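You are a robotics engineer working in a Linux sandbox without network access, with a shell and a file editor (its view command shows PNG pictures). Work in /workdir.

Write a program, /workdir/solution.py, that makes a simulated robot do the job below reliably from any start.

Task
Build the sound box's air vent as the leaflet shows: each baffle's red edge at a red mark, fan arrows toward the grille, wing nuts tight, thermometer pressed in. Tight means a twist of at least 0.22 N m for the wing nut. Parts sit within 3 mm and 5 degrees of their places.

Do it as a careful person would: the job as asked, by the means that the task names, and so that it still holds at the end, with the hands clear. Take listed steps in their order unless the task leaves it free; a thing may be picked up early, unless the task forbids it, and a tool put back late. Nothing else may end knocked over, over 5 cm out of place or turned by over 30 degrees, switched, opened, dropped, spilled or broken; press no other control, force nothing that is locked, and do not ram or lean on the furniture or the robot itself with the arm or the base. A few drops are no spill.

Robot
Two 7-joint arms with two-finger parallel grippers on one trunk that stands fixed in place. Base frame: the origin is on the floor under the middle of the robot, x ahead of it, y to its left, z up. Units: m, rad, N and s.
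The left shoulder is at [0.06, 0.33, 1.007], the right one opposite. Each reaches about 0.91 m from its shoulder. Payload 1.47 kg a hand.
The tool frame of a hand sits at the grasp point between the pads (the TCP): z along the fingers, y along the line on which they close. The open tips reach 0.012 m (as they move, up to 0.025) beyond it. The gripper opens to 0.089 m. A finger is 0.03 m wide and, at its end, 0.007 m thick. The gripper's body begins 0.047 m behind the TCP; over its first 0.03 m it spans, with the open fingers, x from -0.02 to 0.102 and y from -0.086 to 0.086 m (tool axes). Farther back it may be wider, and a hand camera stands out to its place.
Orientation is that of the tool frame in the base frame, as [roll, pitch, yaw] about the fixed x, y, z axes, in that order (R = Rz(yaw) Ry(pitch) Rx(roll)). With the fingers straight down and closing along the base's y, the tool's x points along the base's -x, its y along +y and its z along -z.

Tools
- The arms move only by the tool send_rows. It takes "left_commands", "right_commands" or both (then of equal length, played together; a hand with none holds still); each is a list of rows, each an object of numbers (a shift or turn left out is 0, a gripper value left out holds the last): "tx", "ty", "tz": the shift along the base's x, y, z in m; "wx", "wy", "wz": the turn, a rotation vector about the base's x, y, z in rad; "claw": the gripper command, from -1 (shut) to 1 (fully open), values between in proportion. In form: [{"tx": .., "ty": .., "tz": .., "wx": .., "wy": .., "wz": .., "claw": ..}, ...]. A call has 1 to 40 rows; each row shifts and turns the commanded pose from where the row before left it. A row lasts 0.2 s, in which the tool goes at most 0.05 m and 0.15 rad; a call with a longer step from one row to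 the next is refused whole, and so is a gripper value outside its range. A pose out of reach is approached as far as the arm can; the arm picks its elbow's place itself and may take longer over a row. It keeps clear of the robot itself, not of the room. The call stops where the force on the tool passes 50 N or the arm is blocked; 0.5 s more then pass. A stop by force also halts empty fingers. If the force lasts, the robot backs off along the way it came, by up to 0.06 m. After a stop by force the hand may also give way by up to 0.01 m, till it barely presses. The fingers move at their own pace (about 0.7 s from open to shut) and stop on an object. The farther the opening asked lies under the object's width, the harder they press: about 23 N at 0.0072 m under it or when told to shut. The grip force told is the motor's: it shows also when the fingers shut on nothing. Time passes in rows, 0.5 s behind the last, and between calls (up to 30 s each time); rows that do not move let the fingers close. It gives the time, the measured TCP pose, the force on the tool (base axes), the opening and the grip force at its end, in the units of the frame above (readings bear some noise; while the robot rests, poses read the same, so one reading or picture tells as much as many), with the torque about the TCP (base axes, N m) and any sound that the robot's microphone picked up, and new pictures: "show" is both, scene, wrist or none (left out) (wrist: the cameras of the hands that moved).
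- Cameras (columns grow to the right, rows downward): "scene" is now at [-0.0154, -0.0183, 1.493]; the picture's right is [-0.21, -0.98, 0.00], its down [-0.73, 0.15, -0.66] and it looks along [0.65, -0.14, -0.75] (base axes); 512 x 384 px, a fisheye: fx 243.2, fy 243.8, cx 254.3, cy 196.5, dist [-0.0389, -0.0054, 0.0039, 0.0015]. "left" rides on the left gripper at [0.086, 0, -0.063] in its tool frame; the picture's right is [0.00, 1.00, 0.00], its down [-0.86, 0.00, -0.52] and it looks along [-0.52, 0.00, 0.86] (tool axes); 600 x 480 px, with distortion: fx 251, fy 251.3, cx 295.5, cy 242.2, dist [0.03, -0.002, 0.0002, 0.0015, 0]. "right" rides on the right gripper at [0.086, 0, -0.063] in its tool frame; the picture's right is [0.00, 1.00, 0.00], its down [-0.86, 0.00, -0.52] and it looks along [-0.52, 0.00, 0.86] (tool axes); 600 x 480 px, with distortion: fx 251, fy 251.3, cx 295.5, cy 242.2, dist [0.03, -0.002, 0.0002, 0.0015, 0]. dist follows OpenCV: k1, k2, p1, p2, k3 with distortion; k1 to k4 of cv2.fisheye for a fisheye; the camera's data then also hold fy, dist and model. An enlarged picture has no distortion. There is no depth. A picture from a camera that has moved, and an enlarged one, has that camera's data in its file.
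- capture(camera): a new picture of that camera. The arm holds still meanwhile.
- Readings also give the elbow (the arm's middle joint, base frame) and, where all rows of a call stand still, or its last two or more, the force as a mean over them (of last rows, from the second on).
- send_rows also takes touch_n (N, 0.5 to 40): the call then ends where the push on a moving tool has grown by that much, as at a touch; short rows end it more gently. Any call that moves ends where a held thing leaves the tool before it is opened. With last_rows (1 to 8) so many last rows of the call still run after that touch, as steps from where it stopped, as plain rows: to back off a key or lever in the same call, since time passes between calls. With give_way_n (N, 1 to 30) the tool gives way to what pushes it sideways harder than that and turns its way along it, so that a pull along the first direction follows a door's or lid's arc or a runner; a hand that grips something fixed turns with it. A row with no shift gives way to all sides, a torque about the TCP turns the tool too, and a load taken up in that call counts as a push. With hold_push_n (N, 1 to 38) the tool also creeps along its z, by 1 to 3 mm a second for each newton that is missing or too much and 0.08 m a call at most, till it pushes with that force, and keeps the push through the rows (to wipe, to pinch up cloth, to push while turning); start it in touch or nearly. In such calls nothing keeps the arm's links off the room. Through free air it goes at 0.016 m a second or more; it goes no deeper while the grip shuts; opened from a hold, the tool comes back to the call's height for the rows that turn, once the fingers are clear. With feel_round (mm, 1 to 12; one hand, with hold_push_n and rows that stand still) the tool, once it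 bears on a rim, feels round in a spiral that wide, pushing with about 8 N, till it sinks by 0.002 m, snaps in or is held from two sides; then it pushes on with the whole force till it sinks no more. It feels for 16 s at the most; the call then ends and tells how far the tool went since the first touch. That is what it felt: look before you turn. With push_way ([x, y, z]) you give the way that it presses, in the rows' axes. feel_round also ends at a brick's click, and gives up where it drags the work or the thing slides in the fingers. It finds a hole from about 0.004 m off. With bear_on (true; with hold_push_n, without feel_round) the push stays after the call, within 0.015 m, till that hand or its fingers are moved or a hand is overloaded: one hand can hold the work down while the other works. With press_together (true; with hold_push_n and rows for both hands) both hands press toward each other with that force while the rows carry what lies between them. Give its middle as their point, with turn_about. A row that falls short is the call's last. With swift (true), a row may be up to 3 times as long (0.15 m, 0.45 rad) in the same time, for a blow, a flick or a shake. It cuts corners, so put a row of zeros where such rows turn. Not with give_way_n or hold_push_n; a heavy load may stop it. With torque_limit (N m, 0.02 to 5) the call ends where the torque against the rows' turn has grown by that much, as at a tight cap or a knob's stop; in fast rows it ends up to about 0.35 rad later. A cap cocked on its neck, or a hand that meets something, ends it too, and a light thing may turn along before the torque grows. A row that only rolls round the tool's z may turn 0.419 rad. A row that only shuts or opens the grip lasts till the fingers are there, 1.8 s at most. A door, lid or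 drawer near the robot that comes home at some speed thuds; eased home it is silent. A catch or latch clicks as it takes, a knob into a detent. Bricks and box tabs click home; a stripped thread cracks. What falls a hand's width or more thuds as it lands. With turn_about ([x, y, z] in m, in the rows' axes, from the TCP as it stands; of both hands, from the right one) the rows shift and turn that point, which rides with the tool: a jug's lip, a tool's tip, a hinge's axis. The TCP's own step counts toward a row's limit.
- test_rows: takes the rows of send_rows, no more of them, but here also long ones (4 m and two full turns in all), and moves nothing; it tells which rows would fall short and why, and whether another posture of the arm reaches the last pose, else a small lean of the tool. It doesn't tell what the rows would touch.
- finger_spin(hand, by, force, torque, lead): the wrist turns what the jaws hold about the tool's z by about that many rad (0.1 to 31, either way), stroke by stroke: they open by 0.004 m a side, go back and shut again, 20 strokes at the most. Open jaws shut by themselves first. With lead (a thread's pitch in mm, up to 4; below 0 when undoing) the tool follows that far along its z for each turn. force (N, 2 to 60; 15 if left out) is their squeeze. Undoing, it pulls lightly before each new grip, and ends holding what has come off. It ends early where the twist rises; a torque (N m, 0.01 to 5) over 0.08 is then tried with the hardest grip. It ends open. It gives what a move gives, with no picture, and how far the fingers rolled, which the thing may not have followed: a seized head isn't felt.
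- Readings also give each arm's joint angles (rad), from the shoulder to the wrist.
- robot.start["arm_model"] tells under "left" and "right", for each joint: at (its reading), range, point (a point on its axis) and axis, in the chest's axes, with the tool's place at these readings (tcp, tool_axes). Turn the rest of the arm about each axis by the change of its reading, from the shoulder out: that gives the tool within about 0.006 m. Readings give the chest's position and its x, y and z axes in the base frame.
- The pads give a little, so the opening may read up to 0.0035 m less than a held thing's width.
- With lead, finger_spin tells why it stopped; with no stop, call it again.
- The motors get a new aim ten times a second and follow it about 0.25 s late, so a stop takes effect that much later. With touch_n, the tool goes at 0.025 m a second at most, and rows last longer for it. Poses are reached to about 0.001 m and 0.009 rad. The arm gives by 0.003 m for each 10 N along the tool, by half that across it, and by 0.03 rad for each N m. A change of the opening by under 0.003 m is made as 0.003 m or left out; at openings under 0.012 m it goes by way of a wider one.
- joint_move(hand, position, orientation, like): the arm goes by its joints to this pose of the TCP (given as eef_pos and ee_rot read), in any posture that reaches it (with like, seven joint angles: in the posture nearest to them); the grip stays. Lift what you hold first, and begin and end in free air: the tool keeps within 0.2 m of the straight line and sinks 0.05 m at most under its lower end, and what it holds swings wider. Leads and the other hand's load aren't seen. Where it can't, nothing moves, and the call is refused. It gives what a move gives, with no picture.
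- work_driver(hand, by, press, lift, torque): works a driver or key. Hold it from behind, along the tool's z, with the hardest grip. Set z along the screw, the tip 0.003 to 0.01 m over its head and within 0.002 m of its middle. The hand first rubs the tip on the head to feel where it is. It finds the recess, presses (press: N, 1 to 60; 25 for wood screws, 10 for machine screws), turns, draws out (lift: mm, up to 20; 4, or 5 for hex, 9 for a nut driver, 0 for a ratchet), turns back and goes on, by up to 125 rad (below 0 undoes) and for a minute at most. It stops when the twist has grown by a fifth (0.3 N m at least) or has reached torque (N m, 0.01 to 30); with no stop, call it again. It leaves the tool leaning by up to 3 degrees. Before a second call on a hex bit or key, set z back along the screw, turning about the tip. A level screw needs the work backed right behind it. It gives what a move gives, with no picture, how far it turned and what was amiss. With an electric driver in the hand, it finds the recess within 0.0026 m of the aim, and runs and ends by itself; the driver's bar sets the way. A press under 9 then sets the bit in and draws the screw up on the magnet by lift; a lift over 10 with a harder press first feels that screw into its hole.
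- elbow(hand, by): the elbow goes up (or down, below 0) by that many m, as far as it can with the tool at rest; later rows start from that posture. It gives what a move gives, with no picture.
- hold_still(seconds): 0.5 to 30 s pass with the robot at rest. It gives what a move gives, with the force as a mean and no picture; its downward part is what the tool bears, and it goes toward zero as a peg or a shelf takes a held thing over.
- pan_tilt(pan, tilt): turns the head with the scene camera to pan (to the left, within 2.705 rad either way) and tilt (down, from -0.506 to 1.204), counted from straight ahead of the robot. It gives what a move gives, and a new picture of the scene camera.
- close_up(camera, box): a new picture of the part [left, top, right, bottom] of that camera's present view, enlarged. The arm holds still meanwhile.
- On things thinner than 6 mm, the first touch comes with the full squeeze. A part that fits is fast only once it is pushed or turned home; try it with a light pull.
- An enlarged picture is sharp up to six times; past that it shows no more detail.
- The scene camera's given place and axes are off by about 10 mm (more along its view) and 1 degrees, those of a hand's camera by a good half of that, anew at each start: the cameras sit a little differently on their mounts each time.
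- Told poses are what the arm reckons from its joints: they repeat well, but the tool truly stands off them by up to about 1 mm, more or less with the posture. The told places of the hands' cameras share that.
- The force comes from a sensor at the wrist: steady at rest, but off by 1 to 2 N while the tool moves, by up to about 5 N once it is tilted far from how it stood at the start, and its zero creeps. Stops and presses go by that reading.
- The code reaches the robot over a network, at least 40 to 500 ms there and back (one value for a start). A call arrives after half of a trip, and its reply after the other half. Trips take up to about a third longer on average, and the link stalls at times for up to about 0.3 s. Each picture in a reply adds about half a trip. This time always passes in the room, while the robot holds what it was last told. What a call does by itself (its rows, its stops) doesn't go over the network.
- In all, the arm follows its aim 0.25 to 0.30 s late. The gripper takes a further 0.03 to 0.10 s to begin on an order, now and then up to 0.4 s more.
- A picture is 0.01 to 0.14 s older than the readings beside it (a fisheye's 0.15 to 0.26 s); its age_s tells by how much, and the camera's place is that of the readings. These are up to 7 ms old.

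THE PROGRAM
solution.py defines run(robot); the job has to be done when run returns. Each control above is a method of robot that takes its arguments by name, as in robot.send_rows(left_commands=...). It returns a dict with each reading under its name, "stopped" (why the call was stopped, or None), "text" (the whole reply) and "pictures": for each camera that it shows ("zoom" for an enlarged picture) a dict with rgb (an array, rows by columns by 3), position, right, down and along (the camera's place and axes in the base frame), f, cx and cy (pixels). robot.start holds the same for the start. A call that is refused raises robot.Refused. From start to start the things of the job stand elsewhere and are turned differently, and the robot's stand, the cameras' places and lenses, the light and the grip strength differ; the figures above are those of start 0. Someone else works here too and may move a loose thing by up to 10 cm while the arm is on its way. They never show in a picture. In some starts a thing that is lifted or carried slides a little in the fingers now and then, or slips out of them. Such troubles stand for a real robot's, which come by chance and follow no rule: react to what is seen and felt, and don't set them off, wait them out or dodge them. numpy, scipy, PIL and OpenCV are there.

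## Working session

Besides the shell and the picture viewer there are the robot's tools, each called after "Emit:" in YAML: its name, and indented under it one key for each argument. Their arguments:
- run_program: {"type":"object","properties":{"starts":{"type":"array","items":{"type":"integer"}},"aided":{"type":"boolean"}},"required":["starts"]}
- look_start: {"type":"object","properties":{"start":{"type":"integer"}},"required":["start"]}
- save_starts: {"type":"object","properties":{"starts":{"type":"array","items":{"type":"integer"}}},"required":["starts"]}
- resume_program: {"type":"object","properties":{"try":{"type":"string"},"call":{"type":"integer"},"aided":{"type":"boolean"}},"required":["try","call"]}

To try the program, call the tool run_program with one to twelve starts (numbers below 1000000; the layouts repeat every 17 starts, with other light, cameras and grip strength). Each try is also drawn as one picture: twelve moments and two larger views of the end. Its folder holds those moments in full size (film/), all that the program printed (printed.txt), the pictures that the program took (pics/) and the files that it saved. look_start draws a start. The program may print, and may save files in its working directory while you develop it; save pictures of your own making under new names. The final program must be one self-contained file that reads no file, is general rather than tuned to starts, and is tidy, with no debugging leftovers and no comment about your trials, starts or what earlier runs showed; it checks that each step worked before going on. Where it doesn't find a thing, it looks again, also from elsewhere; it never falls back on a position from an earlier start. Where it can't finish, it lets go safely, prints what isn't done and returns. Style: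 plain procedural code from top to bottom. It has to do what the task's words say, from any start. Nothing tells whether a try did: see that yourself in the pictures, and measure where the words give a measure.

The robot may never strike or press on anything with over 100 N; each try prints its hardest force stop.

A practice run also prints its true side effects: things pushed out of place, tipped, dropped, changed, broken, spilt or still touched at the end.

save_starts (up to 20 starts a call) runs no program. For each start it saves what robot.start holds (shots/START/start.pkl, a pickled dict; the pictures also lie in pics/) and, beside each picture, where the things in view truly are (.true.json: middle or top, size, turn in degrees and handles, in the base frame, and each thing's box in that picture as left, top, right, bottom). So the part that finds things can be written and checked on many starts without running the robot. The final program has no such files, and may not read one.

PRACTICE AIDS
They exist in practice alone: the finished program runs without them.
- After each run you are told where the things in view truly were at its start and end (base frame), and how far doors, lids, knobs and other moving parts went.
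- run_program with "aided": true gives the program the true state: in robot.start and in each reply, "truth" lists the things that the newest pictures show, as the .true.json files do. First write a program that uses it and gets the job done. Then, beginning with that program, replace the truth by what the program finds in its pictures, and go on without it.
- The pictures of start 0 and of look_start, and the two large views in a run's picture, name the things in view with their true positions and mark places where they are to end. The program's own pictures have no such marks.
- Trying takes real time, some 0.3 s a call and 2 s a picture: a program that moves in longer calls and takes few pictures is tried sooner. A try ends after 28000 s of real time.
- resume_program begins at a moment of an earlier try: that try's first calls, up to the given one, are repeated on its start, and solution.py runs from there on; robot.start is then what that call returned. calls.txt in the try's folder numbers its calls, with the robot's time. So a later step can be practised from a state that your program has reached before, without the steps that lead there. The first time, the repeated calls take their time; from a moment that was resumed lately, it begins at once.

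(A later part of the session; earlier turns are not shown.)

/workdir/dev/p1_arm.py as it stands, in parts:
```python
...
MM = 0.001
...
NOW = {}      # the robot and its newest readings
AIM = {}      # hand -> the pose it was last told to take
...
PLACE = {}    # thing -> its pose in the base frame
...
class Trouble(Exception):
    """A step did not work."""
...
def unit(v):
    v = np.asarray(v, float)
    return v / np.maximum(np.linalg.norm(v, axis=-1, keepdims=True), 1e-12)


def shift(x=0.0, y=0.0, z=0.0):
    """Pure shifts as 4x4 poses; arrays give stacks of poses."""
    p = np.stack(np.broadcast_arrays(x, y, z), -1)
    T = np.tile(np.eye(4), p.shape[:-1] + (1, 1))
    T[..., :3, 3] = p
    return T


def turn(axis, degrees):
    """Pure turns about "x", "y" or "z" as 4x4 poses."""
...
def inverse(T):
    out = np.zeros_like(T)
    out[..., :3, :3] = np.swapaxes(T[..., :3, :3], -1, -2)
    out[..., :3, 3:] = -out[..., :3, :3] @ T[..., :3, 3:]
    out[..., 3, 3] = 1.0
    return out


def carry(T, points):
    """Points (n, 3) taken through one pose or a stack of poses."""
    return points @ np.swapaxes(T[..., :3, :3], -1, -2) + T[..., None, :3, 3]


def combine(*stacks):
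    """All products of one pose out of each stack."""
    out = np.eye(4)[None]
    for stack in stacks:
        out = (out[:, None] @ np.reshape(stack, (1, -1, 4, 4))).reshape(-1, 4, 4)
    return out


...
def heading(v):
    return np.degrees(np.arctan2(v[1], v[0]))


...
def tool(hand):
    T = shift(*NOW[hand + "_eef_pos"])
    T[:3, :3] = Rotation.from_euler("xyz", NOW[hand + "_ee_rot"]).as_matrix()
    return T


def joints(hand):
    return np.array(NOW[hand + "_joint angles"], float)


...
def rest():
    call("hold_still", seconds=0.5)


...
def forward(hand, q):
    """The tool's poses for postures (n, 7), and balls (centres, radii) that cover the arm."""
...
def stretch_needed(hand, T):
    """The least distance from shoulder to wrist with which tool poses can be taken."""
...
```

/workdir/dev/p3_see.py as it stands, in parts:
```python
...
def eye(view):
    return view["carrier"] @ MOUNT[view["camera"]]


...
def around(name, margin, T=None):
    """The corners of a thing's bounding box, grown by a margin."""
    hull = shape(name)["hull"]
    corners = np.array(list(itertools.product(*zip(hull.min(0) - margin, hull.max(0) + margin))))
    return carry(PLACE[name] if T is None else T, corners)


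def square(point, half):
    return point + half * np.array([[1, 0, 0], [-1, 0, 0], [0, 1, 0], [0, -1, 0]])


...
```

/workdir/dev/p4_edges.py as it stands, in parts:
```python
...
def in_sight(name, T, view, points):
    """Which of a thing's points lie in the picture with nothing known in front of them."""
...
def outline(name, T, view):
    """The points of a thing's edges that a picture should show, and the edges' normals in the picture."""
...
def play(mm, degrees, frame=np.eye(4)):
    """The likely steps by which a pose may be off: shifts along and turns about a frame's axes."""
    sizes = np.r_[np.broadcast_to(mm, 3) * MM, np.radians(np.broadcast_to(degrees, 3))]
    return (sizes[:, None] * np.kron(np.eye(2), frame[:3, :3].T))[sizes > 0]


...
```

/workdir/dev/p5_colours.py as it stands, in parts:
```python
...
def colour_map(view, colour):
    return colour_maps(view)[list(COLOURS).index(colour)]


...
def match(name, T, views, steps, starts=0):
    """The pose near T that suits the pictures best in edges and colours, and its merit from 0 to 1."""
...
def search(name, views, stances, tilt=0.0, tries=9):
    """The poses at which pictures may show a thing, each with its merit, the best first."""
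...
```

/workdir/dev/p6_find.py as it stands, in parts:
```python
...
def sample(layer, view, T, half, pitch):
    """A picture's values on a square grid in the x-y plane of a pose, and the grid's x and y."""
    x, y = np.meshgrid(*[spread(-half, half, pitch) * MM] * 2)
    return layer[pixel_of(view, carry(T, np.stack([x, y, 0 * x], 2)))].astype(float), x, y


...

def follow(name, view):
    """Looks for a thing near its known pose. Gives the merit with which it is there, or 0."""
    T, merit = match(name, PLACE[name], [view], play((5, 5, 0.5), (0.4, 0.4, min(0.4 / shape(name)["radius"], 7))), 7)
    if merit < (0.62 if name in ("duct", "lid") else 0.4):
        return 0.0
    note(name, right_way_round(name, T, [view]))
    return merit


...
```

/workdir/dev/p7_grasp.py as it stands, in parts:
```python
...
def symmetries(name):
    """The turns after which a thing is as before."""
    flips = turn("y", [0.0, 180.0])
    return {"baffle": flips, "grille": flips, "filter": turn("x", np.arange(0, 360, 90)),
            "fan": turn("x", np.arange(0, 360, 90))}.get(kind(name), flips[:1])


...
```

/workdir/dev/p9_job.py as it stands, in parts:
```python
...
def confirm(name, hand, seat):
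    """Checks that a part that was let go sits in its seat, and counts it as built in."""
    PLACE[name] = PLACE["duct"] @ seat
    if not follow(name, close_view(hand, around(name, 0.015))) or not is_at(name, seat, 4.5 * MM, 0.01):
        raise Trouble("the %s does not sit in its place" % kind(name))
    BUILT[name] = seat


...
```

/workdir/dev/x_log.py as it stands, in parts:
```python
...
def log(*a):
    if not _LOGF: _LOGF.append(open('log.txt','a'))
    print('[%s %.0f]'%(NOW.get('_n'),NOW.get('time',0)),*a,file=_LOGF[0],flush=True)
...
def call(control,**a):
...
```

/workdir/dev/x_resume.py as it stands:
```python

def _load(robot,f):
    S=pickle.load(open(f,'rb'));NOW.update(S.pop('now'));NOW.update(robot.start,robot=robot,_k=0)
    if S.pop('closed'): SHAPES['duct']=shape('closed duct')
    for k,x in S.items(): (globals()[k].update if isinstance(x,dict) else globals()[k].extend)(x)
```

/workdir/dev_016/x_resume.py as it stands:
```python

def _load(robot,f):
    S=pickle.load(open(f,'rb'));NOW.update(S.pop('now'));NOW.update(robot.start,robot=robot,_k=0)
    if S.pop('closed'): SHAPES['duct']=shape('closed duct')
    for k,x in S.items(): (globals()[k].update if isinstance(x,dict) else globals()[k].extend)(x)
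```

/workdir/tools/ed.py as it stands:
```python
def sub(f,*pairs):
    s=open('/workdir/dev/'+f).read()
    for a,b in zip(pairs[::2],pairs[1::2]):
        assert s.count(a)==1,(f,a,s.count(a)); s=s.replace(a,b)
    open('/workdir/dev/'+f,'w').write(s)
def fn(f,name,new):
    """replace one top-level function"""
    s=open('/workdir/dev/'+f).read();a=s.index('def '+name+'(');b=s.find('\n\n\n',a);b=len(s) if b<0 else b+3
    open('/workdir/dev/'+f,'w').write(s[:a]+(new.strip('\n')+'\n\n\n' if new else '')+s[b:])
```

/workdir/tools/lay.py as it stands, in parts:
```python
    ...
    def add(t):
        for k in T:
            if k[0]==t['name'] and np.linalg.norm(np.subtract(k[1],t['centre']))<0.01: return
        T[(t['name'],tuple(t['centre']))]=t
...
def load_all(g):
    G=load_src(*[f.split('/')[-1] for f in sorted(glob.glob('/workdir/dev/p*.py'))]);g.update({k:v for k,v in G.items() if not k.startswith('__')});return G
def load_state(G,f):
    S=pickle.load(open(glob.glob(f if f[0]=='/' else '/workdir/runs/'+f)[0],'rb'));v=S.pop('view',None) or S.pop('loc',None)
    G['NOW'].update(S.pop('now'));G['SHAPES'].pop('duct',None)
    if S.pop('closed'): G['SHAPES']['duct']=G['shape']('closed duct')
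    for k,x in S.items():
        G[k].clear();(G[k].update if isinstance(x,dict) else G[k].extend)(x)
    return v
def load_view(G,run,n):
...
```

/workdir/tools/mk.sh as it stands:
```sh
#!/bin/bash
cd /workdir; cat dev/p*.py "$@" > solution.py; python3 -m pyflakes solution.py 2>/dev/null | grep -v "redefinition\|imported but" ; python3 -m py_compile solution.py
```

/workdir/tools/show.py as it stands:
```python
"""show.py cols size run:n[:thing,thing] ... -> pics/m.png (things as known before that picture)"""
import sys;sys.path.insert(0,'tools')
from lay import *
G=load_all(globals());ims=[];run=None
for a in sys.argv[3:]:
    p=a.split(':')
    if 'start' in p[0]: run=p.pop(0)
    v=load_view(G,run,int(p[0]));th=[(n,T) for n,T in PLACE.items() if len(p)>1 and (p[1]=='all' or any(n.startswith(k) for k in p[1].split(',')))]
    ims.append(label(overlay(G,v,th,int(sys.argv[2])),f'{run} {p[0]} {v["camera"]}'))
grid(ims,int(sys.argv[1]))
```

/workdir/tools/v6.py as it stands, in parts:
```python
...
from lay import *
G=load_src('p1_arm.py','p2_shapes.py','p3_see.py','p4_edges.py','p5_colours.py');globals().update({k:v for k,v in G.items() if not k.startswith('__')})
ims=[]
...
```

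```bash
cd /workdir; grep -B2 "TROUBLE.*does not sit" runs/018_*/log.txt | grep "fit follow" | sed 's/runs.//; s/log.txt.//' | cut -c1-170
```

```text
018_start34/[145 293] fit follow fan [('r', 145)] share 0.90 d (2.1 -0.4 -0.2 | -0.0 -0.0 0.1) ERR(1.7 0.9 0.1 yaw 0 tilt 0/0)
018_start34/[213 423] fit follow fan [('r', 213)] share 0.84 d (0.5 0.6 -0.2 | 0.0 0.0 0.4) ERR(-0.4 0.3 -0.4 yaw -1 tilt 0/0)
018_start34/[261 532] fit follow fan [('r', 261)] share 0.92 d (1.2 0.2 -0.4 | -0.0 -0.1 -0.1) ERR(-0.2 0.3 -0.3 yaw 0 tilt 0/0)
018_start34/[316 650] fit follow fan [('r', 316)] share 0.83 d (0.6 0.1 0.3 | 0.0 -0.2 0.1) ERR(0.3 0.2 -0.6 yaw -0 tilt 0/0)
018_start34/[364 764] fit follow fan [('r', 364)] share 0.92 d (1.0 0.3 -0.3 | -0.0 -0.1 0.2) ERR(0.4 0.8 -0.2 yaw -1 tilt 0/0)
018_start39/[122 271] fit follow filter [('r', 122)] share 0.89 d (6.6 0.8 -0.3 | -0.5 -0.2 0.3) ERR(6.3 -0.5 -0.3 yaw 0 tilt 1/0)
018_start47/[100 223] fit follow filter [('r', 100)] share 0.86 d (4.8 -0.5 -0.4 | -0.4 -0.2 -0.2) ERR(4.5 -0.4 -0.5 yaw 0 tilt 0/0)
018_start47/[145 342] fit follow fan [('r', 145)] share 0.87 d (-0.6 0.1 -0.2 | -0.0 -0.1 0.6) ERR(-0.7 0.5 -0.5 yaw -0 tilt 0/0)
018_start47/[188 448] fit follow fan [('r', 188)] share 0.87 d (-0.5 0.1 -0.2 | -0.0 -0.1 0.2) ERR(-0.6 -0.5 -0.6 yaw -1 tilt 0/0)
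018_start48/[130 258] fit follow fan [('r', 130)] share 0.92 d (0.1 0.5 -0.2 | -0.0 -0.1 0.3) ERR(-0.5 1.1 -0.4 yaw 0 tilt 0/0)
018_start48/[186 374] fit follow fan [('r', 186)] share 0.92 d (-1.0 0.4 -0.1 | 0.0 0.0 -0.1) ERR(-0.9 0.5 0.1 yaw -0 tilt 0/0)
018_start49/[125 291] fit follow fan [('r', 125)] share 0.92 d (0.5 0.7 -0.2 | -0.0 -0.1 -0.0) ERR(-0.3 -0.1 0.1 yaw 1 tilt 0/0)
018_start49/[182 428] fit follow fan [('l', 182)] share 0.90 d (-2.5 -0.0 -0.6 | -0.0 -0.0 0.4) ERR(-0.2 0.5 -0.3 yaw -0 tilt 0/0)
018_start49/[233 561] fit follow fan [('l', 233)] share 0.92 d (0.4 0.4 -0.3 | 0.0 -0.0 -0.1) ERR(0.0 1.0 -0.6 yaw 0 tilt 0/0)
018_start49/[291 702] fit follow fan [('l', 291)] share 0.89 d (-1.6 0.2 -0.5 | -0.0 -0.0 0.3) ERR(0.3 1.1 -0.5 yaw -0 tilt 0/0)
018_start49/[367 896] fit follow grille [('r', 367)] share 0.82 d (4.6 2.0 -0.4 | -0.2 -0.1 0.1) ERR(3.8 1.3 -0.2 yaw 2 tilt 0/1)
```

```bash
cd /workdir; python3 tools/show.py 3 500 018_start34:145:fan 213:fan 018_start47:145:fan 018_start48:130:fan 018_start39:122:filter 018_start49:367:grille; grep "follow grille \[('[rl]" runs/018_*/log.txt | cut -c1-170
```

```text
runs/018_start39/log.txt:[183 415] fit follow grille [('r', 183)] share 0.97 d (-3.5 1.1 0.0 | -0.0 0.0 0.6) ERR(0.1 -1.0 -1.3 yaw -0 tilt 0/0)
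runs/018_start39/log.txt:[200 453] fit follow grille [('r', 200)] share 0.89 d (-0.5 0.7 -0.3 | 0.0 -0.1 -0.1) ERR(-0.3 -0.7 0.2 yaw 0 tilt 0/0)
runs/018_start43/log.txt:[156 290] fit follow grille [('r', 156)] share 0.97 d (-2.7 1.6 -0.1 | -0.0 -0.0 0.3) ERR(-2.6 0.4 -1.4 yaw -0 tilt 0/0)
runs/018_start43/log.txt:[174 328] fit follow grille [('r', 174)] share 0.85 d (-0.6 1.5 -0.2 | 0.1 0.0 0.2) ERR(-1.8 0.6 -0.2 yaw -0 tilt 0/0)
runs/018_start47/log.txt:[214 519] fit follow grille [('r', 214)] share 1.00 d (-1.2 0.3 -0.0 | -0.2 -0.1 1.1) ERR(-1.4 -0.5 -1.6 yaw 0 tilt 1/0)
runs/018_start47/log.txt:[231 560] fit follow grille [('r', 231)] share 0.90 d (-1.1 0.3 0.1 | -0.0 0.0 -0.2) ERR(-0.4 -0.2 -0.4 yaw 0 tilt 0/0)
runs/018_start48/log.txt:[244 496] fit follow grille [('r', 244)] share 0.98 d (-2.7 1.2 0.1 | 0.2 0.0 0.7) ERR(-2.1 0.1 -1.2 yaw -0 tilt 0/0)
runs/018_start48/log.txt:[261 530] fit follow grille [('r', 261)] share 1.00 d (-1.1 -0.3 -0.0 | 0.0 0.0 0.2) ERR(-1.2 0.8 -0.3 yaw -0 tilt 0/0)
runs/018_start49/log.txt:[350 853] fit follow grille [('r', 350)] share 0.91 d (-8.5 4.2 0.0 | 0.2 -0.0 0.6) ERR(-1.0 0.3 -1.8 yaw 1 tilt 1/0)
runs/018_start49/log.txt:[367 896] fit follow grille [('r', 367)] share 0.82 d (4.6 2.0 -0.4 | -0.2 -0.1 0.1) ERR(3.8 1.3 -0.2 yaw 2 tilt 0/1)
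runs/018_start49/log.txt:[398 977] fit follow grille [('l', 398)] share 0.84 d (-11.2 -2.8 -0.6 | -0.0 -0.2 0.3) ERR(-10.4 -3.1 -0.3 yaw 1 tilt 1/1)
runs/018_start49/log.txt:[414 1013] fit follow grille [('l', 414)] share 0.97 d (-0.8 0.9 -0.0 | -0.0 0.0 0.8) ERR(1.2 0.8 -0.3 yaw 0 tilt 0/0)
```

View /workdir/pics/m.png

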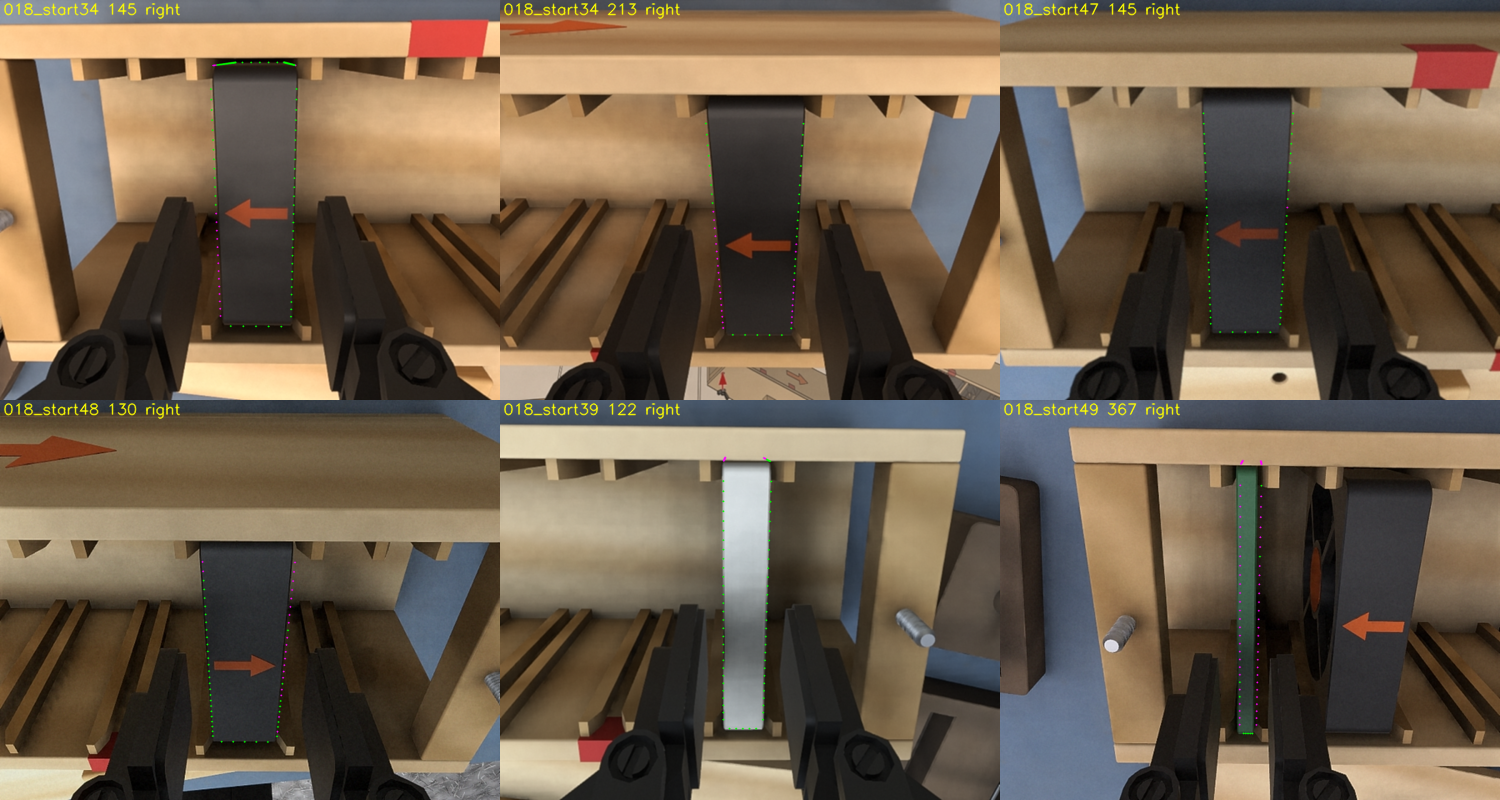

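```bash
cd /workdir; cat > /tmp/e.py <<'E'
import sys;sys.path.insert(0,'tools')
from ed import *
fn('p6_find.py','fan_is_reversed','''
def fan_vote(T, view):
    """Above 0 if the fan's arrows point along the pose's x: by their barbs, and by the label that they point to."""
    labels, arrows = (combine(turns, shift(z=z * MM)) for turns, z in ((turn("y", [90.0, -90.0]), 12.6), (symmetries("fan"), 46.1)))
    vote = 0.0
    for spot in np.r_[labels, arrows]:
        facing = unit(carry(inverse(T @ spot), eye(view)[None, :3, 3]))[0, 2]
        if facing > 0.3 and in_sight("fan", T, view, carry(spot, square(np.zeros(3), 0.01))).all():
            orange, x, y = sample(colour_map(view, "orange") > 50, view, T @ spot, 12, 0.5)
            if abs(spot[0, 2]) > 0.5:
                vote += facing * spot[0, 2] * np.sign(orange.mean() - 0.2)
            elif 0.03 < orange.mean() < 0.3:
                barbs = orange * (y - np.average(y, weights=orange)) ** 2
                vote += facing * np.clip((np.average(x, weights=barbs) - np.average(x, weights=orange)) / MM, -1, 1)
    return vote
''')
fn('p6_find.py','right_way_round','''
def bars_vote(T, view):
    """Above 0 if the grille's bars run along the pose's y."""
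    if abs(unit(carry(inverse(T), eye(view)[None, :3, 3]))[0, 0]) < 0.4:
        return 0.0
    light = sample(view["rgb"][..., 1], view, T @ turn("y", 90.0), 30, 1.0)[0]
    return np.log((np.abs(np.diff(light.mean(0))).mean() + 0.5) / (np.abs(np.diff(light.mean(1))).mean() + 0.5))


def right_way_round(name, T, views):
    """Tells apart those poses of the fan and of the grille that have the same outline."""
    if name == "fan" and sum(fan_vote(T, view) for view in views) < 0:
        return T @ turn("z", 180.0)
    if name == "grille" and len(views) > 1 and sum(bars_vote(T, view) for view in views) < -0.3:
        return T @ turn("x", 90.0)
    return T
''')
E
python3 /tmp/e.py; cat > tools/fanv.py <<'E'
import sys,re;sys.path.insert(0,'tools')
from lay import *
G=load_all(globals())
for d in sorted(sum([glob.glob('runs/'+a) for a in sys.argv[1:]],[])):
    out=[];seen=set()
    for l in open(d+'/log.txt'):
        m=re.search(r"fit follow fan \[\('([rl])', (\d+)\)\] share ([\d.]+)",l)
        if m and m[2] not in seen and float(m[3])>.6:
            seen.add(m[2]);v=load_view(G,d[5:],int(m[2]));t=[t for t in NOW['truth'] if t['name']=='fan']
            if not t or t[0]['tilt']>5: continue
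            T,me=match('fan',PLACE['fan'],[v],play((5,5,.5),(.4,.4,6)),3)
            s=np.sign(np.cos(np.radians(heading(T[:,0])-t[0]['yaw']-180)))
            out.append('%s:%.2f'%(m[2],s*fan_vote(T,v)))
    print(d,*out,flush=True)
E
OMP_NUM_THREADS=1 python3 tools/fanv.py '018*' '016_start[0238]' '016_start1[126]'
```

```text
runs/016_start0 109:0.93 127:0.93
runs/016_start11 88:0.92 107:0.89
runs/016_start12 89:0.93 106:0.90
runs/016_start16 93:0.80 112:0.75
runs/016_start2 96:1.11 113:0.52
runs/016_start3 93:0.84 125:0.96 132:0.78 150:0.73
runs/016_start8 83:0.82 101:0.77
runs/018_start34 127:0.94 145:0.92 178:0.96 185:0.83 191:0.95 197:0.82 213:0.77 245:0.81 261:0.75 294:0.96 300:0.82 316:0.76 348:0.81 364:0.76 397:0.95 403:0.84
runs/018_start39 156:0.99 174:0.96
runs/018_start43 131:1.00 148:0.99
runs/018_start47 127:0.86 145:0.83 172:0.85 188:0.82
runs/018_start48 112:0.76 130:0.69 164:0.80 170:0.81 186:0.76 220:0.80 236:0.76
runs/018_start49 108:0.83 125:0.76 157:0.80 166:0.80 182:0.74 217:0.79 233:0.74 266:0.80 275:0.80 291:0.75 324:0.78 340:0.74
```

```bash
cd /workdir; grep -B6 "REFUSED" runs/018_start39/log.txt | cut -c1-170 | head -24; grep -B4 "REFUSED" runs/018_start34/log.txt | cut -c1-170;  cat > /tmp/a.py <<'E'
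import sys;sys.path.insert(0,'tools')
from lay import *
G=load_all(globals());np.set_printoptions(precision=2,suppress=True,linewidth=200)
for f in sorted(glob.glob('/workdir/runs/01[468]*/trouble*.pkl')):
    L=load_state(G,f)
    if L and 'bow' in L and 'reply' not in L:
        print(f[14:],L['hand'],L['start'],L['end'],L['T'][0,:3,3],L['T'][-1,:3,3],stretch_needed(L['hand'],L['T'][-1]),np.linalg.norm(L['bow'],axis=1).max())
E
python3 /tmp/a.py
```

```text
[549 1125]   . send_ r {'touch_n': 6} (821.9 -372.1 801.8 | 179.8 -32.7 13.8) F [-0.3, 0.4, 0.7] M [-0.07, 0.01, -0.07] w 54.4 g 0.1  
[550 1129]   . send_ r {'touch_n': 4} (846.7 -367.2 764.2 | 179.7 -32.7 13.8) F [-0.2, 0.4, 0.6] M [-0.06, 0.03, -0.07] w 54.4 g 0.2  
[551 1130]   . send_ r  (846.6 -367.3 764.2 | 179.6 -32.6 13.5) F [-0.5, 0.4, 0.5] M [-0.08, 0.0, -0.09] w 41.6 g 27.6  
[552 1133]   . send_ r {'touch_n': 12} (846.7 -366.9 793.6 | 179.6 -32.6 13.5) F [-0.2, 0.6, 0.3] M [-0.09, 0.04, -0.09] w 41.6 g 27.6  
[553 1134]   . send_ r  (846.6 -367.2 813.4 | 179.6 -32.6 13.5) F [-0.4, 0.4, 0.1] M [-0.06, -0.01, -0.08] w 41.6 g 27.8  
[554 1136]   . joint r  (846.7 -367.5 954.3 | 179.6 -32.6 13.5) F [-0.6, 0.1, 0.7] M [-0.05, 0.02, -0.06] w 41.6 g 27.4  
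[555 1136] REFUSED joint_move it found no way there; nothing moved
--
[595 1221]   . send_ r {'touch_n': 6} (821.2 -356.8 802.7 | 176.8 -33.2 7.9) F [-0.2, 0.4, 0.8] M [-0.05, 0.05, -0.06] w 54.1 g 0.1  
[596 1224]   . send_ r {'touch_n': 4} (846.0 -355.2 765.8 | 176.7 -33.2 7.9) F [-0.3, 0.4, 0.7] M [-0.05, 0.01, -0.07] w 54.1 g 0.1  
[597 1226]   . send_ r  (846.0 -355.1 766.0 | 176.7 -33.2 7.9) F [-0.2, 0.5, 0.6] M [-0.06, 0.03, -0.08] w 41.6 g 27.8  
[598 1229]   . send_ r {'touch_n': 12} (845.7 -355.0 795.7 | 176.7 -33.2 7.9) F [0.1, 0.6, -0.1] M [-0.07, 0.04, -0.1] w 41.6 g 27.4  
[599 1230]   . send_ r  (846.2 -355.0 816.0 | 176.7 -33.2 7.9) F [-0.1, 0.5, 0.0] M [-0.06, 0.02, -0.08] w 41.6 g 27.6  
[600 1232]   . joint r  (846.6 -355.0 954.9 | 176.7 -33.2 7.9) F [-0.3, 0.6, 0.1] M [-0.07, 0.01, -0.08] w 41.6 g 28.1  
[601 1232] REFUSED joint_move it found no way there; nothing moved
--
[642 1314]   . send_ r {'touch_n': 6} (819.7 -350.7 803.4 | 168.1 -32.9 14.8) F [-0.6, 0.5, 0.7] M [-0.06, -0.01, -0.08] w 54.1 g 0.1  
[643 1318]   . send_ r {'touch_n': 4} (844.6 -353.5 765.5 | 168.1 -32.9 14.8) F [-0.1, 0.5, 0.4] M [-0.06, 0.02, -0.08] w 54.1 g 0.0  
[644 1319]   . send_ r  (844.5 -353.4 765.6 | 168.6 -33.0 14.6) F [-0.1, 0.2, 0.5] M [-0.02, 0.05, -0.06] w 41.9 g 28.1  
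[645 1322]   . send_ r {'touch_n': 12} (845.0 -353.2 795.5 | 168.6 -33.0 14.6) F [-0.1, 0.1, 0.1] M [0.0, 0.03, -0.04] w 41.9 g 27.5  
[646 1323]   . send_ r  (844.7 -353.3 815.9 | 168.6 -33.0 14.6) F [-0.2, 0.4, 0.1] M [-0.04, 0.03, -0.07] w 41.9 g 27.2  
[647 1325]   . joint r  (844.2 -353.2 874.0 | 168.6 -33.1 14.6) F [-0.2, 0.5, 0.2] M [-0.05, 0.04, -0.08] w 41.9 g 27.6  
[648 1325] REFUSED joint_move it found no way there; nothing moved
--
[406 851]   . send_ r  (678.8 -22.0 825.0 | -179.5 0.2 3.3) F [0.0, 0.5, 0.0] M [-0.02, -0.03, 0.0] w 24.3 g 28.2  
[407 854]   . send_ r {'touch_n': 12} (678.7 -22.4 854.3 | -179.6 0.3 3.4) F [0.1, 0.4, -0.8] M [-0.05, 0.0, 0.0] w 24.3 g 28.1  
[408 859]   . joint r  (679.6 -23.0 942.3 | -179.6 0.3 3.3) F [-0.2, 0.2, -0.7] M [-0.01, -0.04, -0.01] w 24.3 g 28.0  
[409 862]   . joint r  (642.9 -264.2 1300.9 | 167.1 -30.8 69.9) F [0.0, -0.2, -1.3] M [0.03, -0.01, 0.0] w 24.3 g 27.5  
[410 862] REFUSED joint_move it found no way there; nothing movedTraceback (most recent call last):
  File "/tmp/a.py", line 5, in <module>
    L=load_state(G,f)
  File "/workdir/tools/lay.py", line 55, in load_state
    S=pickle.load(open(glob.glob(f if f[0]=='/' else '/workdir/runs/'+f)[0],'rb'));v=S.pop('view',None) or S.pop('loc',None)
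AttributeError: Can't get attribute 'Refused' on <module '__main__' from '/tmp/a.py'>
```

```bash
cd /workdir; echo "class Refused(Exception): pass" >> tools/lay.py; python3 /tmp/a.py; grep PLAN runs/018_start39/log.txt | tail -6; grep PLAN runs/018_start34/log.txt | tail -2
```

```text
018_start34/trouble_410.pkl right [-0.14  0.3   0.12  0.87  0.38  1.56 -1.11] [ 0.38  0.74  0.2   0.68 -0.13  1.72 -2.69] [ 0.64 -0.26  1.3 ] [ 0.63 -0.04  1.07] 0.6422588675179849 0.019666266211497203
018_start39/trouble_555.pkl right [-0.1   0.8   0.04  1.13  0.22  0.68 -0.45] [ 0.71  0.43 -0.16  1.6   0.32  0.43  2.79] [ 0.85 -0.37  0.95] [0.66 0.07 1.02] 0.5339262967558439 0.04565063144525219
018_start39/trouble_601.pkl right [ 0.05  0.78 -0.14  1.19  0.22  0.61 -0.28] [0.44 0.47 0.09 1.5  0.52 0.61 2.27] [ 0.85 -0.36  0.96] [0.67 0.07 1.03] 0.5497260138303188 0.037681560472880106
018_start39/trouble_648.pkl right [ 0.09  0.85 -0.15  1.32  0.12  0.37 -0.27] [ 0.73  0.39 -0.2   1.44  0.26  0.64  2.86] [ 0.84 -0.35  0.88] [0.66 0.07 1.11] 0.5627610078758226 0.04713153408570396
018_start39/trouble_694.pkl right [ 0.02  0.79 -0.11  1.16  0.25  0.64 -0.29] [ 0.72  0.43 -0.16  1.61  0.32  0.43  2.79] [ 0.85 -0.36  0.96] [0.66 0.07 1.03] 0.5324274091757545 0.042182558529711145
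018_start39/trouble_740.pkl right [ 0.06  0.78 -0.14  1.2   0.15  0.58 -0.28] [0.33 0.6  0.16 1.26 0.59 0.94 1.92] [ 0.85 -0.35  0.96] [0.67 0.07 1.03] 0.5870050035671481 0.037544004642616945
018_start39/trouble_786.pkl right [-0.01  0.78 -0.07  1.17  0.24  0.63 -0.3 ] [ 0.71  0.43 -0.16  1.61  0.32  0.43  2.79] [ 0.85 -0.36  0.96] [0.66 0.07 1.03] 0.5327636583528509 0.04254042223463685
[539 1105] PLAN thermometer right to duct cost 1.9 grasp (-0.0 10.3 12.3 | 180.0 40.0 90.0) 0.2s
[588 1197] PLAN thermometer right to duct cost 1.7 grasp (9.7 3.5 12.3 | 180.0 40.0 20.0) 0.2s
[634 1290] PLAN thermometer right to duct cost 1.7 grasp (-5.1 -8.9 12.3 | 180.0 40.0 -120.0) 0.2s
[681 1381] PLAN thermometer right to duct cost 1.7 grasp (-0.0 10.3 12.3 | 180.0 40.0 90.0) 0.2s
[727 1467] PLAN thermometer right to duct cost 1.7 grasp (-7.9 -6.6 12.3 | -180.0 40.0 -140.0) 0.2s
[773 1557] PLAN thermometer right to duct cost 1.7 grasp (-0.0 10.3 12.3 | 180.0 40.0 90.0) 0.2s
[390 820] PLAN fan right to duct cost 1.4 grasp (0.0 1.6 38.8 | 180.0 -15.0 -90.0) 0.5s
[397 839] PLAN fan right to duct cost 1.6 grasp (-0.0 0.0 39.0 | 180.0 0.0 90.0) 0.6s
```

```bash
cd /workdir; cat > /tmp/xr.py <<'E'
def run(robot):
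    S=pickle.load(open('/workdir/runs/018_start39/step10_539.pkl','rb'))
    _load(robot,'/workdir/runs/018_start39/step10_539.pkl')
    h='right';AIM[h]=tool(h);a=joints(h);b=np.array([0.71,0.43,-0.16,1.6,0.32,0.43,2.79])
    def jm(q,like=True):
        T=forward(h,q)[0][0]
        try:
            call('joint_move',hand=h,position=T[:3,3].tolist(),orientation=Rotation.from_matrix(T[:3,:3]).as_euler('xyz').tolist(),**({'like':q.tolist()} if like else {}));print('ok',np.round(q,2),joints(h));return True
        except robot.Refused as e: print('refused',np.round(q,2),e)
    for s in (1,.9,.75,.5,.25):
        if jm(a+s*(b-a)): break
    jm(b);jm(a)
E
tools/mk.sh dev/x_log.py dev/x_resume.py /tmp/xr.py; sed -n 552,557p runs/018_start39/calls.txt
```

```text
552 1132.8 s send_rows
553 1134.2 s send_rows
554 1135.9 s joint_move
555 1138.6 s send_rows
556 1140.2 s joint_move
557 1141.5 s hold_still
```

Emit:
resume_program:
  try: "runs/018_start39"
  call: 554
  aided: true

```text
start 39: the program ran to its end; ended at 1143 s after 6 calls; force stops 0; side effects: vent dial is still touched; picture: runs/019_start39/film.png
truly, at the start (base frame, m): plywood duct middle [0.699, -0.002, 0.79], turned -79.0 degrees; green grille middle [0.574, -0.333, 0.781], turned -93.0 degrees; fan middle [0.641, -0.465, 0.776], turned -102.0 degrees; baffle board middle [0.664, 0.45, 0.781], turned -105.0 degrees; baffle board middle [0.651, 0.402, 0.781], turned -105.0 degrees; baffle board middle [0.638, 0.354, 0.781], turned -105.0 degrees; baffle board middle [0.624, 0.306, 0.781], turned -105.0 degrees; dust filter middle [0.578, -0.273, 0.781], turned -93.0 degrees; duct lid middle [0.493, -0.02, 0.746], turned -88.0 degrees; wing nut middle [0.716, -0.255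, 0.799], turned -3.0 degrees; dial thermometer middle [0.886, -0.356, 0.742], turned -79.0 degrees; baffle holder middle [0.644, 0.378, 0.741], turned -105.0 degrees
truly, at the end (base frame, m): plywood duct middle [0.685, 0.0, 0.79], turned -80.0 degrees; fan middle [0.667, 0.106, 0.785], turned -80.0 degrees; baffle board middle [0.699, -0.087, 0.786], turned 100.0 degrees; baffle board middle [0.676, 0.055, 0.786], turned -80.0 degrees; baffle board middle [0.692, -0.04, 0.786], turned -80.0 degrees; baffle board middle [0.683, 0.008, 0.786], turned 100.0 degrees; duct lid middle [0.685, 0.0, 0.851], turned -80.0 degrees; wing nut middle [0.653, 0.184, 0.853], turned -138.0 degrees; dial thermometer middle [0.671, 0.074, 0.983], turned 124.0 degrees; leaflet middle [0.956, -0.037, 0.863], turned -94.0 degrees; baffle holder middle [0.644, 0.378, 0.741], turned -105.0 degrees
refused [ 0.71  0.43 -0.16  1.6   0.32  0.43  2.79] it found no way there; nothing moved
refused [ 0.63  0.47 -0.14  1.55  0.31  0.45  2.47] it found no way there; nothing moved
refused [ 0.51  0.52 -0.11  1.48  0.3   0.49  1.98] it found no way there; nothing moved
ok [ 0.31  0.62 -0.06  1.36  0.27  0.55  1.17] [ 0.314  0.616 -0.075  1.361  0.279  0.559  1.166]
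ok [ 0.71  0.43 -0.16  1.6   0.32  0.43  2.79] [ 0.726  0.429 -0.178  1.604  0.328  0.428  2.784]
refused [-0.1   0.8   0.04  1.13  0.22  0.68 -0.45] it found no way there; nothing moved
```

```bash
cd /workdir; cat > /tmp/e.py <<'E'
import sys;sys.path.insert(0,'tools')
from ed import *
fn('p1_arm.py','swing','''
def joint_move(hand, end):
    """Moves the arm by its joints. Tells whether the robot took the order."""
    T = forward(hand, end)[0][0]
    try:
        reply = call("joint_move", hand=hand, position=T[:3, 3].tolist(), like=end.tolist(),
                     orientation=Rotation.from_matrix(T[:3, :3]).as_euler("xyz").tolist())
    except NOW["robot"].Refused:
        return False
    if reply["stopped"]:
        rest()
        AIM[hand] = tool(hand)
        raise Trouble("the %s arm was stopped: %s" % (hand, reply["stopped"]))
    AIM[hand] = T
    return True


def swing(hand, end):
    """Follows the straight way in the joints, in pieces that bow only a little."""
    start = joints(hand)
    line = forward(hand, np.linspace(start, end, 13))[0][:, :3, 3]
    bow = line - np.linspace(line[0], line[-1], 13)
    if np.linalg.norm(bow, axis=1).max() > 0.1 or bow[:, 2].min() < -0.03 or not joint_move(hand, end):
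        if np.abs(end - start).max() < 0.1:
            raise Trouble("the %s arm found no way" % hand)
        swing(hand, (start + end) / 2)
        swing(hand, end)
''')
sub('p6_find.py','def follow(name, view):','def follow(name, view, mm=5.0):','play((5, 5, 0.5), (0.4','play((mm, mm, 0.5), (0.4')
sub('p9_job.py','around(name, 0.015))) or not is_at','around(name, 0.015)), 1.5) or not is_at')
E
python3 /tmp/e.py; grep -n "TROUBLE" runs/018_start43/log.txt; awk '/STEP 8/,/STEP 10/' runs/018_start43/log.txt | grep -B14 -m1 TROUBLE | cut -c1-200;  awk '/STEP 8/,/STEP 10/' runs/018_start43/log.txt | grep  "TROUBLE\|PLAN\|SEARCH wing\|STEP\|follow wing" | cut -c1-200
```

```text
411:[342 608] TROUBLE the wing nut slipped out of the fingers
539:[460 795] TROUBLE the wing nut slipped out of the fingers
[329 588]   . hold_ l  (300.2 599.8 1059.8 | -179.7 20.0 114.8) F [-0.1, -0.3, 0.0] M [0.03, 0.03, 0.01] w 27.5 g 0.1  
[330 589]   . send_ l  (300.2 599.8 1059.8 | -179.7 20.0 114.8) F [-0.1, -0.1, -0.2] M [-0.02, 0.02, 0.01] w 89.0 g 0.3  
[331 591]   . send_ r  (299.9 -599.8 1059.8 | -179.9 20.0 -114.8) F [-0.5, -0.5, -0.6] M [0.11, -0.09, 0.01] w 20.5 g 0.1  
[332 592]   . joint r  (554.5 -560.5 1009.9 | -175.8 9.1 -59.1) F [-0.9, 0.3, -0.4] M [-0.02, -0.14, -0.01] w 20.5 g 0.1  
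[333 594]   . joint r  (747.5 -301.3 884.3 | -179.9 0.2 -2.5) F [-0.5, 0.7, -0.2] M [-0.08, -0.09, 0.01] w 20.5 g 0.0  
[334 595]   . hold_ r  (747.5 -302.1 884.1 | -179.8 0.1 -2.7) F [0.1, 0.5, 0.0] M [-0.07, 0.01, 0.01] w 20.5 g 0.0  
[335 595] fit follow wing nut 1 [('r', 335)] share 0.91 d (-0.5 -0.2 0.0 | -0.0 0.0 -0.2) ERR(-1.0 -0.0 -1.8 yaw -1 tilt 0/0)
[336 596]   . send_ r {'touch_n': 6} (747.1 -302.0 869.2 | -179.8 0.1 -2.6) F [-0.3, 0.4, -0.1] M [-0.06, -0.05, 0.01] w 20.5 g 0.2  
[337 600]   . send_ r {'touch_n': 4} (747.0 -302.4 824.1 | -179.8 0.1 -2.7) F [0.0, 0.4, 0.0] M [-0.05, 0.0, 0.02] w 20.5 g 0.0  
[338 601]   . send_ r  (747.0 -302.4 824.2 | -179.8 0.1 -2.7) F [-0.1, 0.4, 0.1] M [-0.05, -0.01, 0.02] w 3.2 g 25.2  
[339 603]   . send_ r {'touch_n': 12} (746.8 -302.3 854.8 | -179.8 0.1 -2.7) F [0.0, 0.6, -0.3] M [-0.09, -0.01, 0.01] w 3.2 g 25.7  
[340 604]   . send_ r  (746.8 -302.4 874.5 | -179.8 0.1 -2.6) F [0.0, 0.5, -0.3] M [-0.05, 0.0, 0.0] w 0.0 g 22.9 STOP stopped in row 3 (right hand): the held thing left the tool 
[341 606]   . joint r  (708.4 -175.5 941.5 | -180.0 0.0 30.5) F [-0.1, 0.4, -0.2] M [-0.05, -0.02, 0.01] w 0.0 g 22.4  
[342 608]   . hold_ r  (708.4 -175.5 941.5 | -180.0 0.0 30.5) F [0.0, 0.4, -0.3] M [-0.05, -0.01, 0.01] w 0.0 g 22.5  
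[342 608] TROUBLE the wing nut slipped out of the fingers
[326 582] STEP 8 screw_on_nut (-187,) real 701 cpu 142 MB 269
[326 582] PLAN wing nut 1 right to duct cost 1.1 grasp (-0.0 -0.0 36.5 | 180.0 0.0 180.0) 0.3s
[335 595] fit follow wing nut 1 [('r', 335)] share 0.91 d (-0.5 -0.2 0.0 | -0.0 0.0 -0.2) ERR(-1.0 -0.0 -1.8 yaw -1 tilt 0/0)
[342 608] TROUBLE the wing nut slipped out of the fingers
[369 646] SEARCH wing nut 1 [363, 366, 369] ['0.89', '0.89', '0.89'] (747.8 -303.1 787.9 | -0.0 0.0 -2.6) ERR(-0.2 -1.1 -1.6 yaw 0 tilt 0/0) 4.0s
[369 646] STEP 8 screw_on_nut (-187,) real 756 cpu 157 MB 269
[369 646] PLAN wing nut 1 right to duct cost 1.1 grasp (0.0 0.0 36.5 | 180.0 0.0 0.0) 0.6s
[375 656] fit follow wing nut 1 [('r', 375)] share 0.91 d (-0.4 1.4 0.0 | -0.0 0.0 -0.1) ERR(-0.6 0.3 -1.6 yaw 0 tilt 0/0)
[449 778] fit follow wing nut 1 [('r', 449)] share 0.84 d (0.4 0.5 -0.0 | 0.0 0.0 0.1) ERR(-0.5 0.8 0.8 yaw 0 tilt 0/0)
[449 778] STEP 9 screw_on_nut (187,) real 928 cpu 159 MB 269
[449 778] PLAN wing nut 2 right to None cost 0.7 grasp (-4.3 0.0 37.3 | 180.0 -10.0 0.0) 0.7s
[456 787] fit follow wing nut 2 [('r', 456)] share 0.98 d (-0.1 -0.1 0.0 | -0.1 0.0 -0.1) ERR(-1.3 0.0 -1.3 yaw -1 tilt 0/0)
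[460 795] TROUBLE the wing nut slipped out of the fingers
[487 835] SEARCH wing nut 2 [481, 484, 487] ['0.97', '0.97', '0.39'] (750.6 -247.3 787.9 | 0.0 0.0 -174.8) ERR(-0.4 0.7 -1.6 yaw 0 tilt 0/0) 4.4s
[487 835] STEP 9 screw_on_nut (187,) real 988 cpu 176 MB 269
[487 835] PLAN wing nut 2 right to None cost 0.7 grasp (4.3 -0.0 37.3 | 180.0 -10.0 180.0) 1.5s
[493 846] fit follow wing nut 2 [('r', 493)] share 1.00 d (-0.8 -0.1 0.0 | -0.0 0.0 -0.0) ERR(-1.2 0.6 -1.6 yaw 0 tilt 0/0)
[506 870] PLAN wing nut 2 left to duct cost 0.5 grasp (-0.0 -0.0 36.5 | 180.0 0.0 180.0) 0.1s
[516 886] fit follow wing nut 2 [('l', 516)] share 0.92 d (0.3 -1.4 -0.1 | -0.0 0.0 0.3) ERR(-0.1 -0.9 1.2 yaw 0 tilt 0/0)
[589 1010] fit follow wing nut 2 [('l', 589)] share 0.86 d (-0.0 -0.2 -0.1 | -0.0 -0.0 -0.3) ERR(0.1 -0.6 0.7 yaw -1 tilt 0/0)
[589 1010] STEP 10 press_in_thermometer () real 1225 cpu 179 MB 269
```

```bash
cd /workdir; cat > tools/slides.py <<'E'
import sys,re,glob,numpy as np
for f in sorted(sum([glob.glob(f'runs/{a}/log.txt') for a in sys.argv[1:]],[])):
    out=[];last=None
    for l in open(f):
        m=re.search(r"\[(\d+) .*fit sight_load ([a-z ]+?)( \d)? \[.*share ([\d.]+) d \(([-\d.]+) ([-\d.]+) ([-\d.]+) \| ([-\d.]+) ([-\d.]+) ([-\d.]+)\) ERR\(([-\d.]+) ([-\d.]+) ([-\d.]+)",l)
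        if m and m[1]!=last:
            last=m[1];v=np.array(m.groups()[4:],float);d=v[:3]-v[6:]
            out.append('%s %.0f/%.0f/%.0f'%(m[2][:3],np.hypot(*d[:2]),d[2],np.linalg.norm(v[3:6])))
        if 'left the tool' in l and 'TROUBLE' not in l: out.append('DROP')
    print(f[5:-8],' | '.join(out[:14]))
E
python3 tools/slides.py '018*' '016*' '014*[467]'; grep -B4 "460 795" runs/018_start43/log.txt | cut -c1-200
```

```text
014_start4 fil 2/2/1 | fan 1/-2/0 | gri 10/1/0 | gri 9/0/1 | baf 1/-0/0 | baf 0/1/0 | baf 1/0/0 | baf 2/0/0 | lid 2/-0/0 | lid 0/0/0 | win 1/1/0 | the 0/-1/0 | the 0/0/0 | the 0/0/0
014_start6 fil 1/1/0 | fan 0/-2/0 | gri 2/-23/2 | gri 4/-20/2 | gri 3/-18/2 | gri 2/-18/1 | gri 2/-17/0 | gri 1/1/0 | baf 2/1/0 | baf 2/0/0 | baf 1/-5/1 | baf 1/1/0 | baf 0/1/1 | lid 1/-0/1
014_start7 fil 0/1/0 | fan 2/-2/1 | gri 1/1/1 | baf 2/1/1 | baf 2/0/1 | baf 1/1/1 | baf 1/1/0 | lid 0/0/0 | lid 1/0/0 | lid 1/0/0
016_start0 fil 0/-6/0 | fan 1/-1/1 | gri 1/2/1 | gri 1/-1/0 | baf 1/1/0 | baf 6/-2/1 | baf 2/-1/0 | baf 1/1/1 | baf 1/0/0 | lid 0/-8/0 | win 1/-1/0 | win 7/-10/0 | win 7/-10/0 | win 7/-10/0
016_start11 fil 1/1/0 | fan 1/-2/1 | gri 0/1/0 | baf 1/0/0 | baf 1/1/1 | baf 1/1/1 | baf 2/1/1 | lid 0/-0/1 | win 0/-0/0 | the 1/-0/1 | the 1/0/7
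016_start12 fil 1/-10/0 | fan 1/-7/1 | gri 0/1/0 | baf 4/2/0 | baf 3/1/1 | baf 1/1/1 | baf 1/2/1 | lid 1/0/0 | win 1/1/0 | the 1/-5/0 | the 6/-2/1
016_start13 
016_start14 
016_start15 fil 1/1/0 | DROP
016_start16 fil 0/1/1 | fan 1/1/1 | gri 2/2/0 | baf 1/1/0 | baf 1/1/1 | baf 1/1/0 | baf 1/0/1 | lid 1/0/1 | the 1/-1/2
016_start2 fil 1/1/0 | fan 1/1/1 | gri 1/1/0 | baf 1/1/0 | baf 1/1/0 | baf 1/0/1 | baf 1/1/1 | lid 1/-0/0 | win 0/0/0 | win 3/-3/0 | win 3/-3/0 | the 1/1/1
016_start3 fil 1/1/1 | DROP | fan 0/-2/1 | gri 4/2/1 | baf 1/1/0 | baf 1/-8/1 | baf 1/1/0 | baf 1/1/1 | lid 1/-0/0 | the 1/-0/2
016_start5 fil 1/1/1 | fan 1/-2/0 | DROP | gri 1/2/1 | gri 4/-2/1 | gri 2/-7/4 | gri 12/-11/2 | gri 9/-16/1
016_start8 fil 0/1/0 | fan 1/-2/0 | gri 2/1/0 | baf 2/1/0 | baf 1/1/0 | baf 0/1/0 | baf 1/0/0 | lid 1/0/0 | the 1/0/0 | the 2/1/4
016_start9 fil 0/1/0 | fan 1/-2/1 | DROP | gri 2/1/1
018_start34 fil 1/1/0 | fan 2/-2/1 | fan 1/0/1 | fan 1/0/1 | fan 1/0/1 | fan 0/1/1 | fan 1/1/1
018_start39 fil 1/2/0 | fan 2/-6/1 | gri 0/1/0 | baf 1/-2/0 | baf 2/-2/1 | baf 2/0/1 | baf 1/1/0 | baf 1/-3/1 | lid 2/-6/0 | the 1/1/1 | the 0/-2/1 | the 0/-1/1 | the 1/-1/1 | the 1/-0/1
018_start43 fil 1/1/0 | fan 1/-1/1 | gri 1/1/1 | baf 1/-0/1 | baf 1/-1/1 | baf 1/1/0 | baf 1/-8/2 | baf 1/1/1 | lid 1/-1/0 | DROP | DROP | the 0/-0/1 | the 4/-0/1 | the 0/2/5
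018_start47 fil 1/1/0 | fan 1/-1/1 | fan 0/0/1 | gri 2/2/1 | baf 0/-0/0 | baf 1/0/1 | baf 0/1/1 | baf 1/1/0 | lid 0/-1/1 | the 0/-0/0
018_start48 fil 0/1/1 | fan 1/-2/1 | fan 1/0/1 | fan 1/-0/1 | gri 2/1/1 | baf 2/1/0 | baf 0/1/0 | baf 4/1/0 | baf 3/1/1 | lid 1/0/0 | the 0/0/0 | the 2/2/8
018_start49 fil 1/0/1 | fan 2/1/1 | fan 2/2/1 | fan 1/1/1 | fan 3/2/1 | fan 3/2/1 | gri 2/1/1 | gri 11/1/1 | baf 2/2/1 | baf 4/1/1 | baf 2/2/1 | baf 1/1/0 | lid 1/0/0 | the 2/0/1
[456 787] fit follow wing nut 2 [('r', 456)] share 0.98 d (-0.1 -0.1 0.0 | -0.1 0.0 -0.1) ERR(-1.3 0.0 -1.3 yaw -1 tilt 0/0)
[457 789]   . send_ r {'touch_n': 6} (737.7 -246.2 869.9 | -179.9 -9.9 -2.5) F [0.1, 0.1, -0.1] M [-0.01, 0.01, 0.02] w 19.8 g 0.1  
[458 792]   . send_ r {'touch_n': 4} (745.2 -246.0 825.4 | -179.9 -9.9 -2.5) F [-0.1, -0.1, -0.1] M [0.01, -0.03, 0.03] w 19.8 g 0.1  
[459 793]   . send_ r  (745.1 -246.4 825.8 | 179.9 -10.0 -2.5) F [0.5, 0.1, 0.8] M [-0.03, -0.02, 0.02] w 3.2 g 24.7  
[460 795]   . send_ r {'touch_n': 12} (744.7 -245.7 849.6 | 179.9 -9.9 -2.5) F [-0.1, 0.0, -0.1] M [-0.01, -0.02, 0.01] w 0.0 g 23.3 STOP stopped in row 6 (right hand): the held thing left the tool 
[460 795] TROUBLE the wing nut slipped out of the fingers
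```

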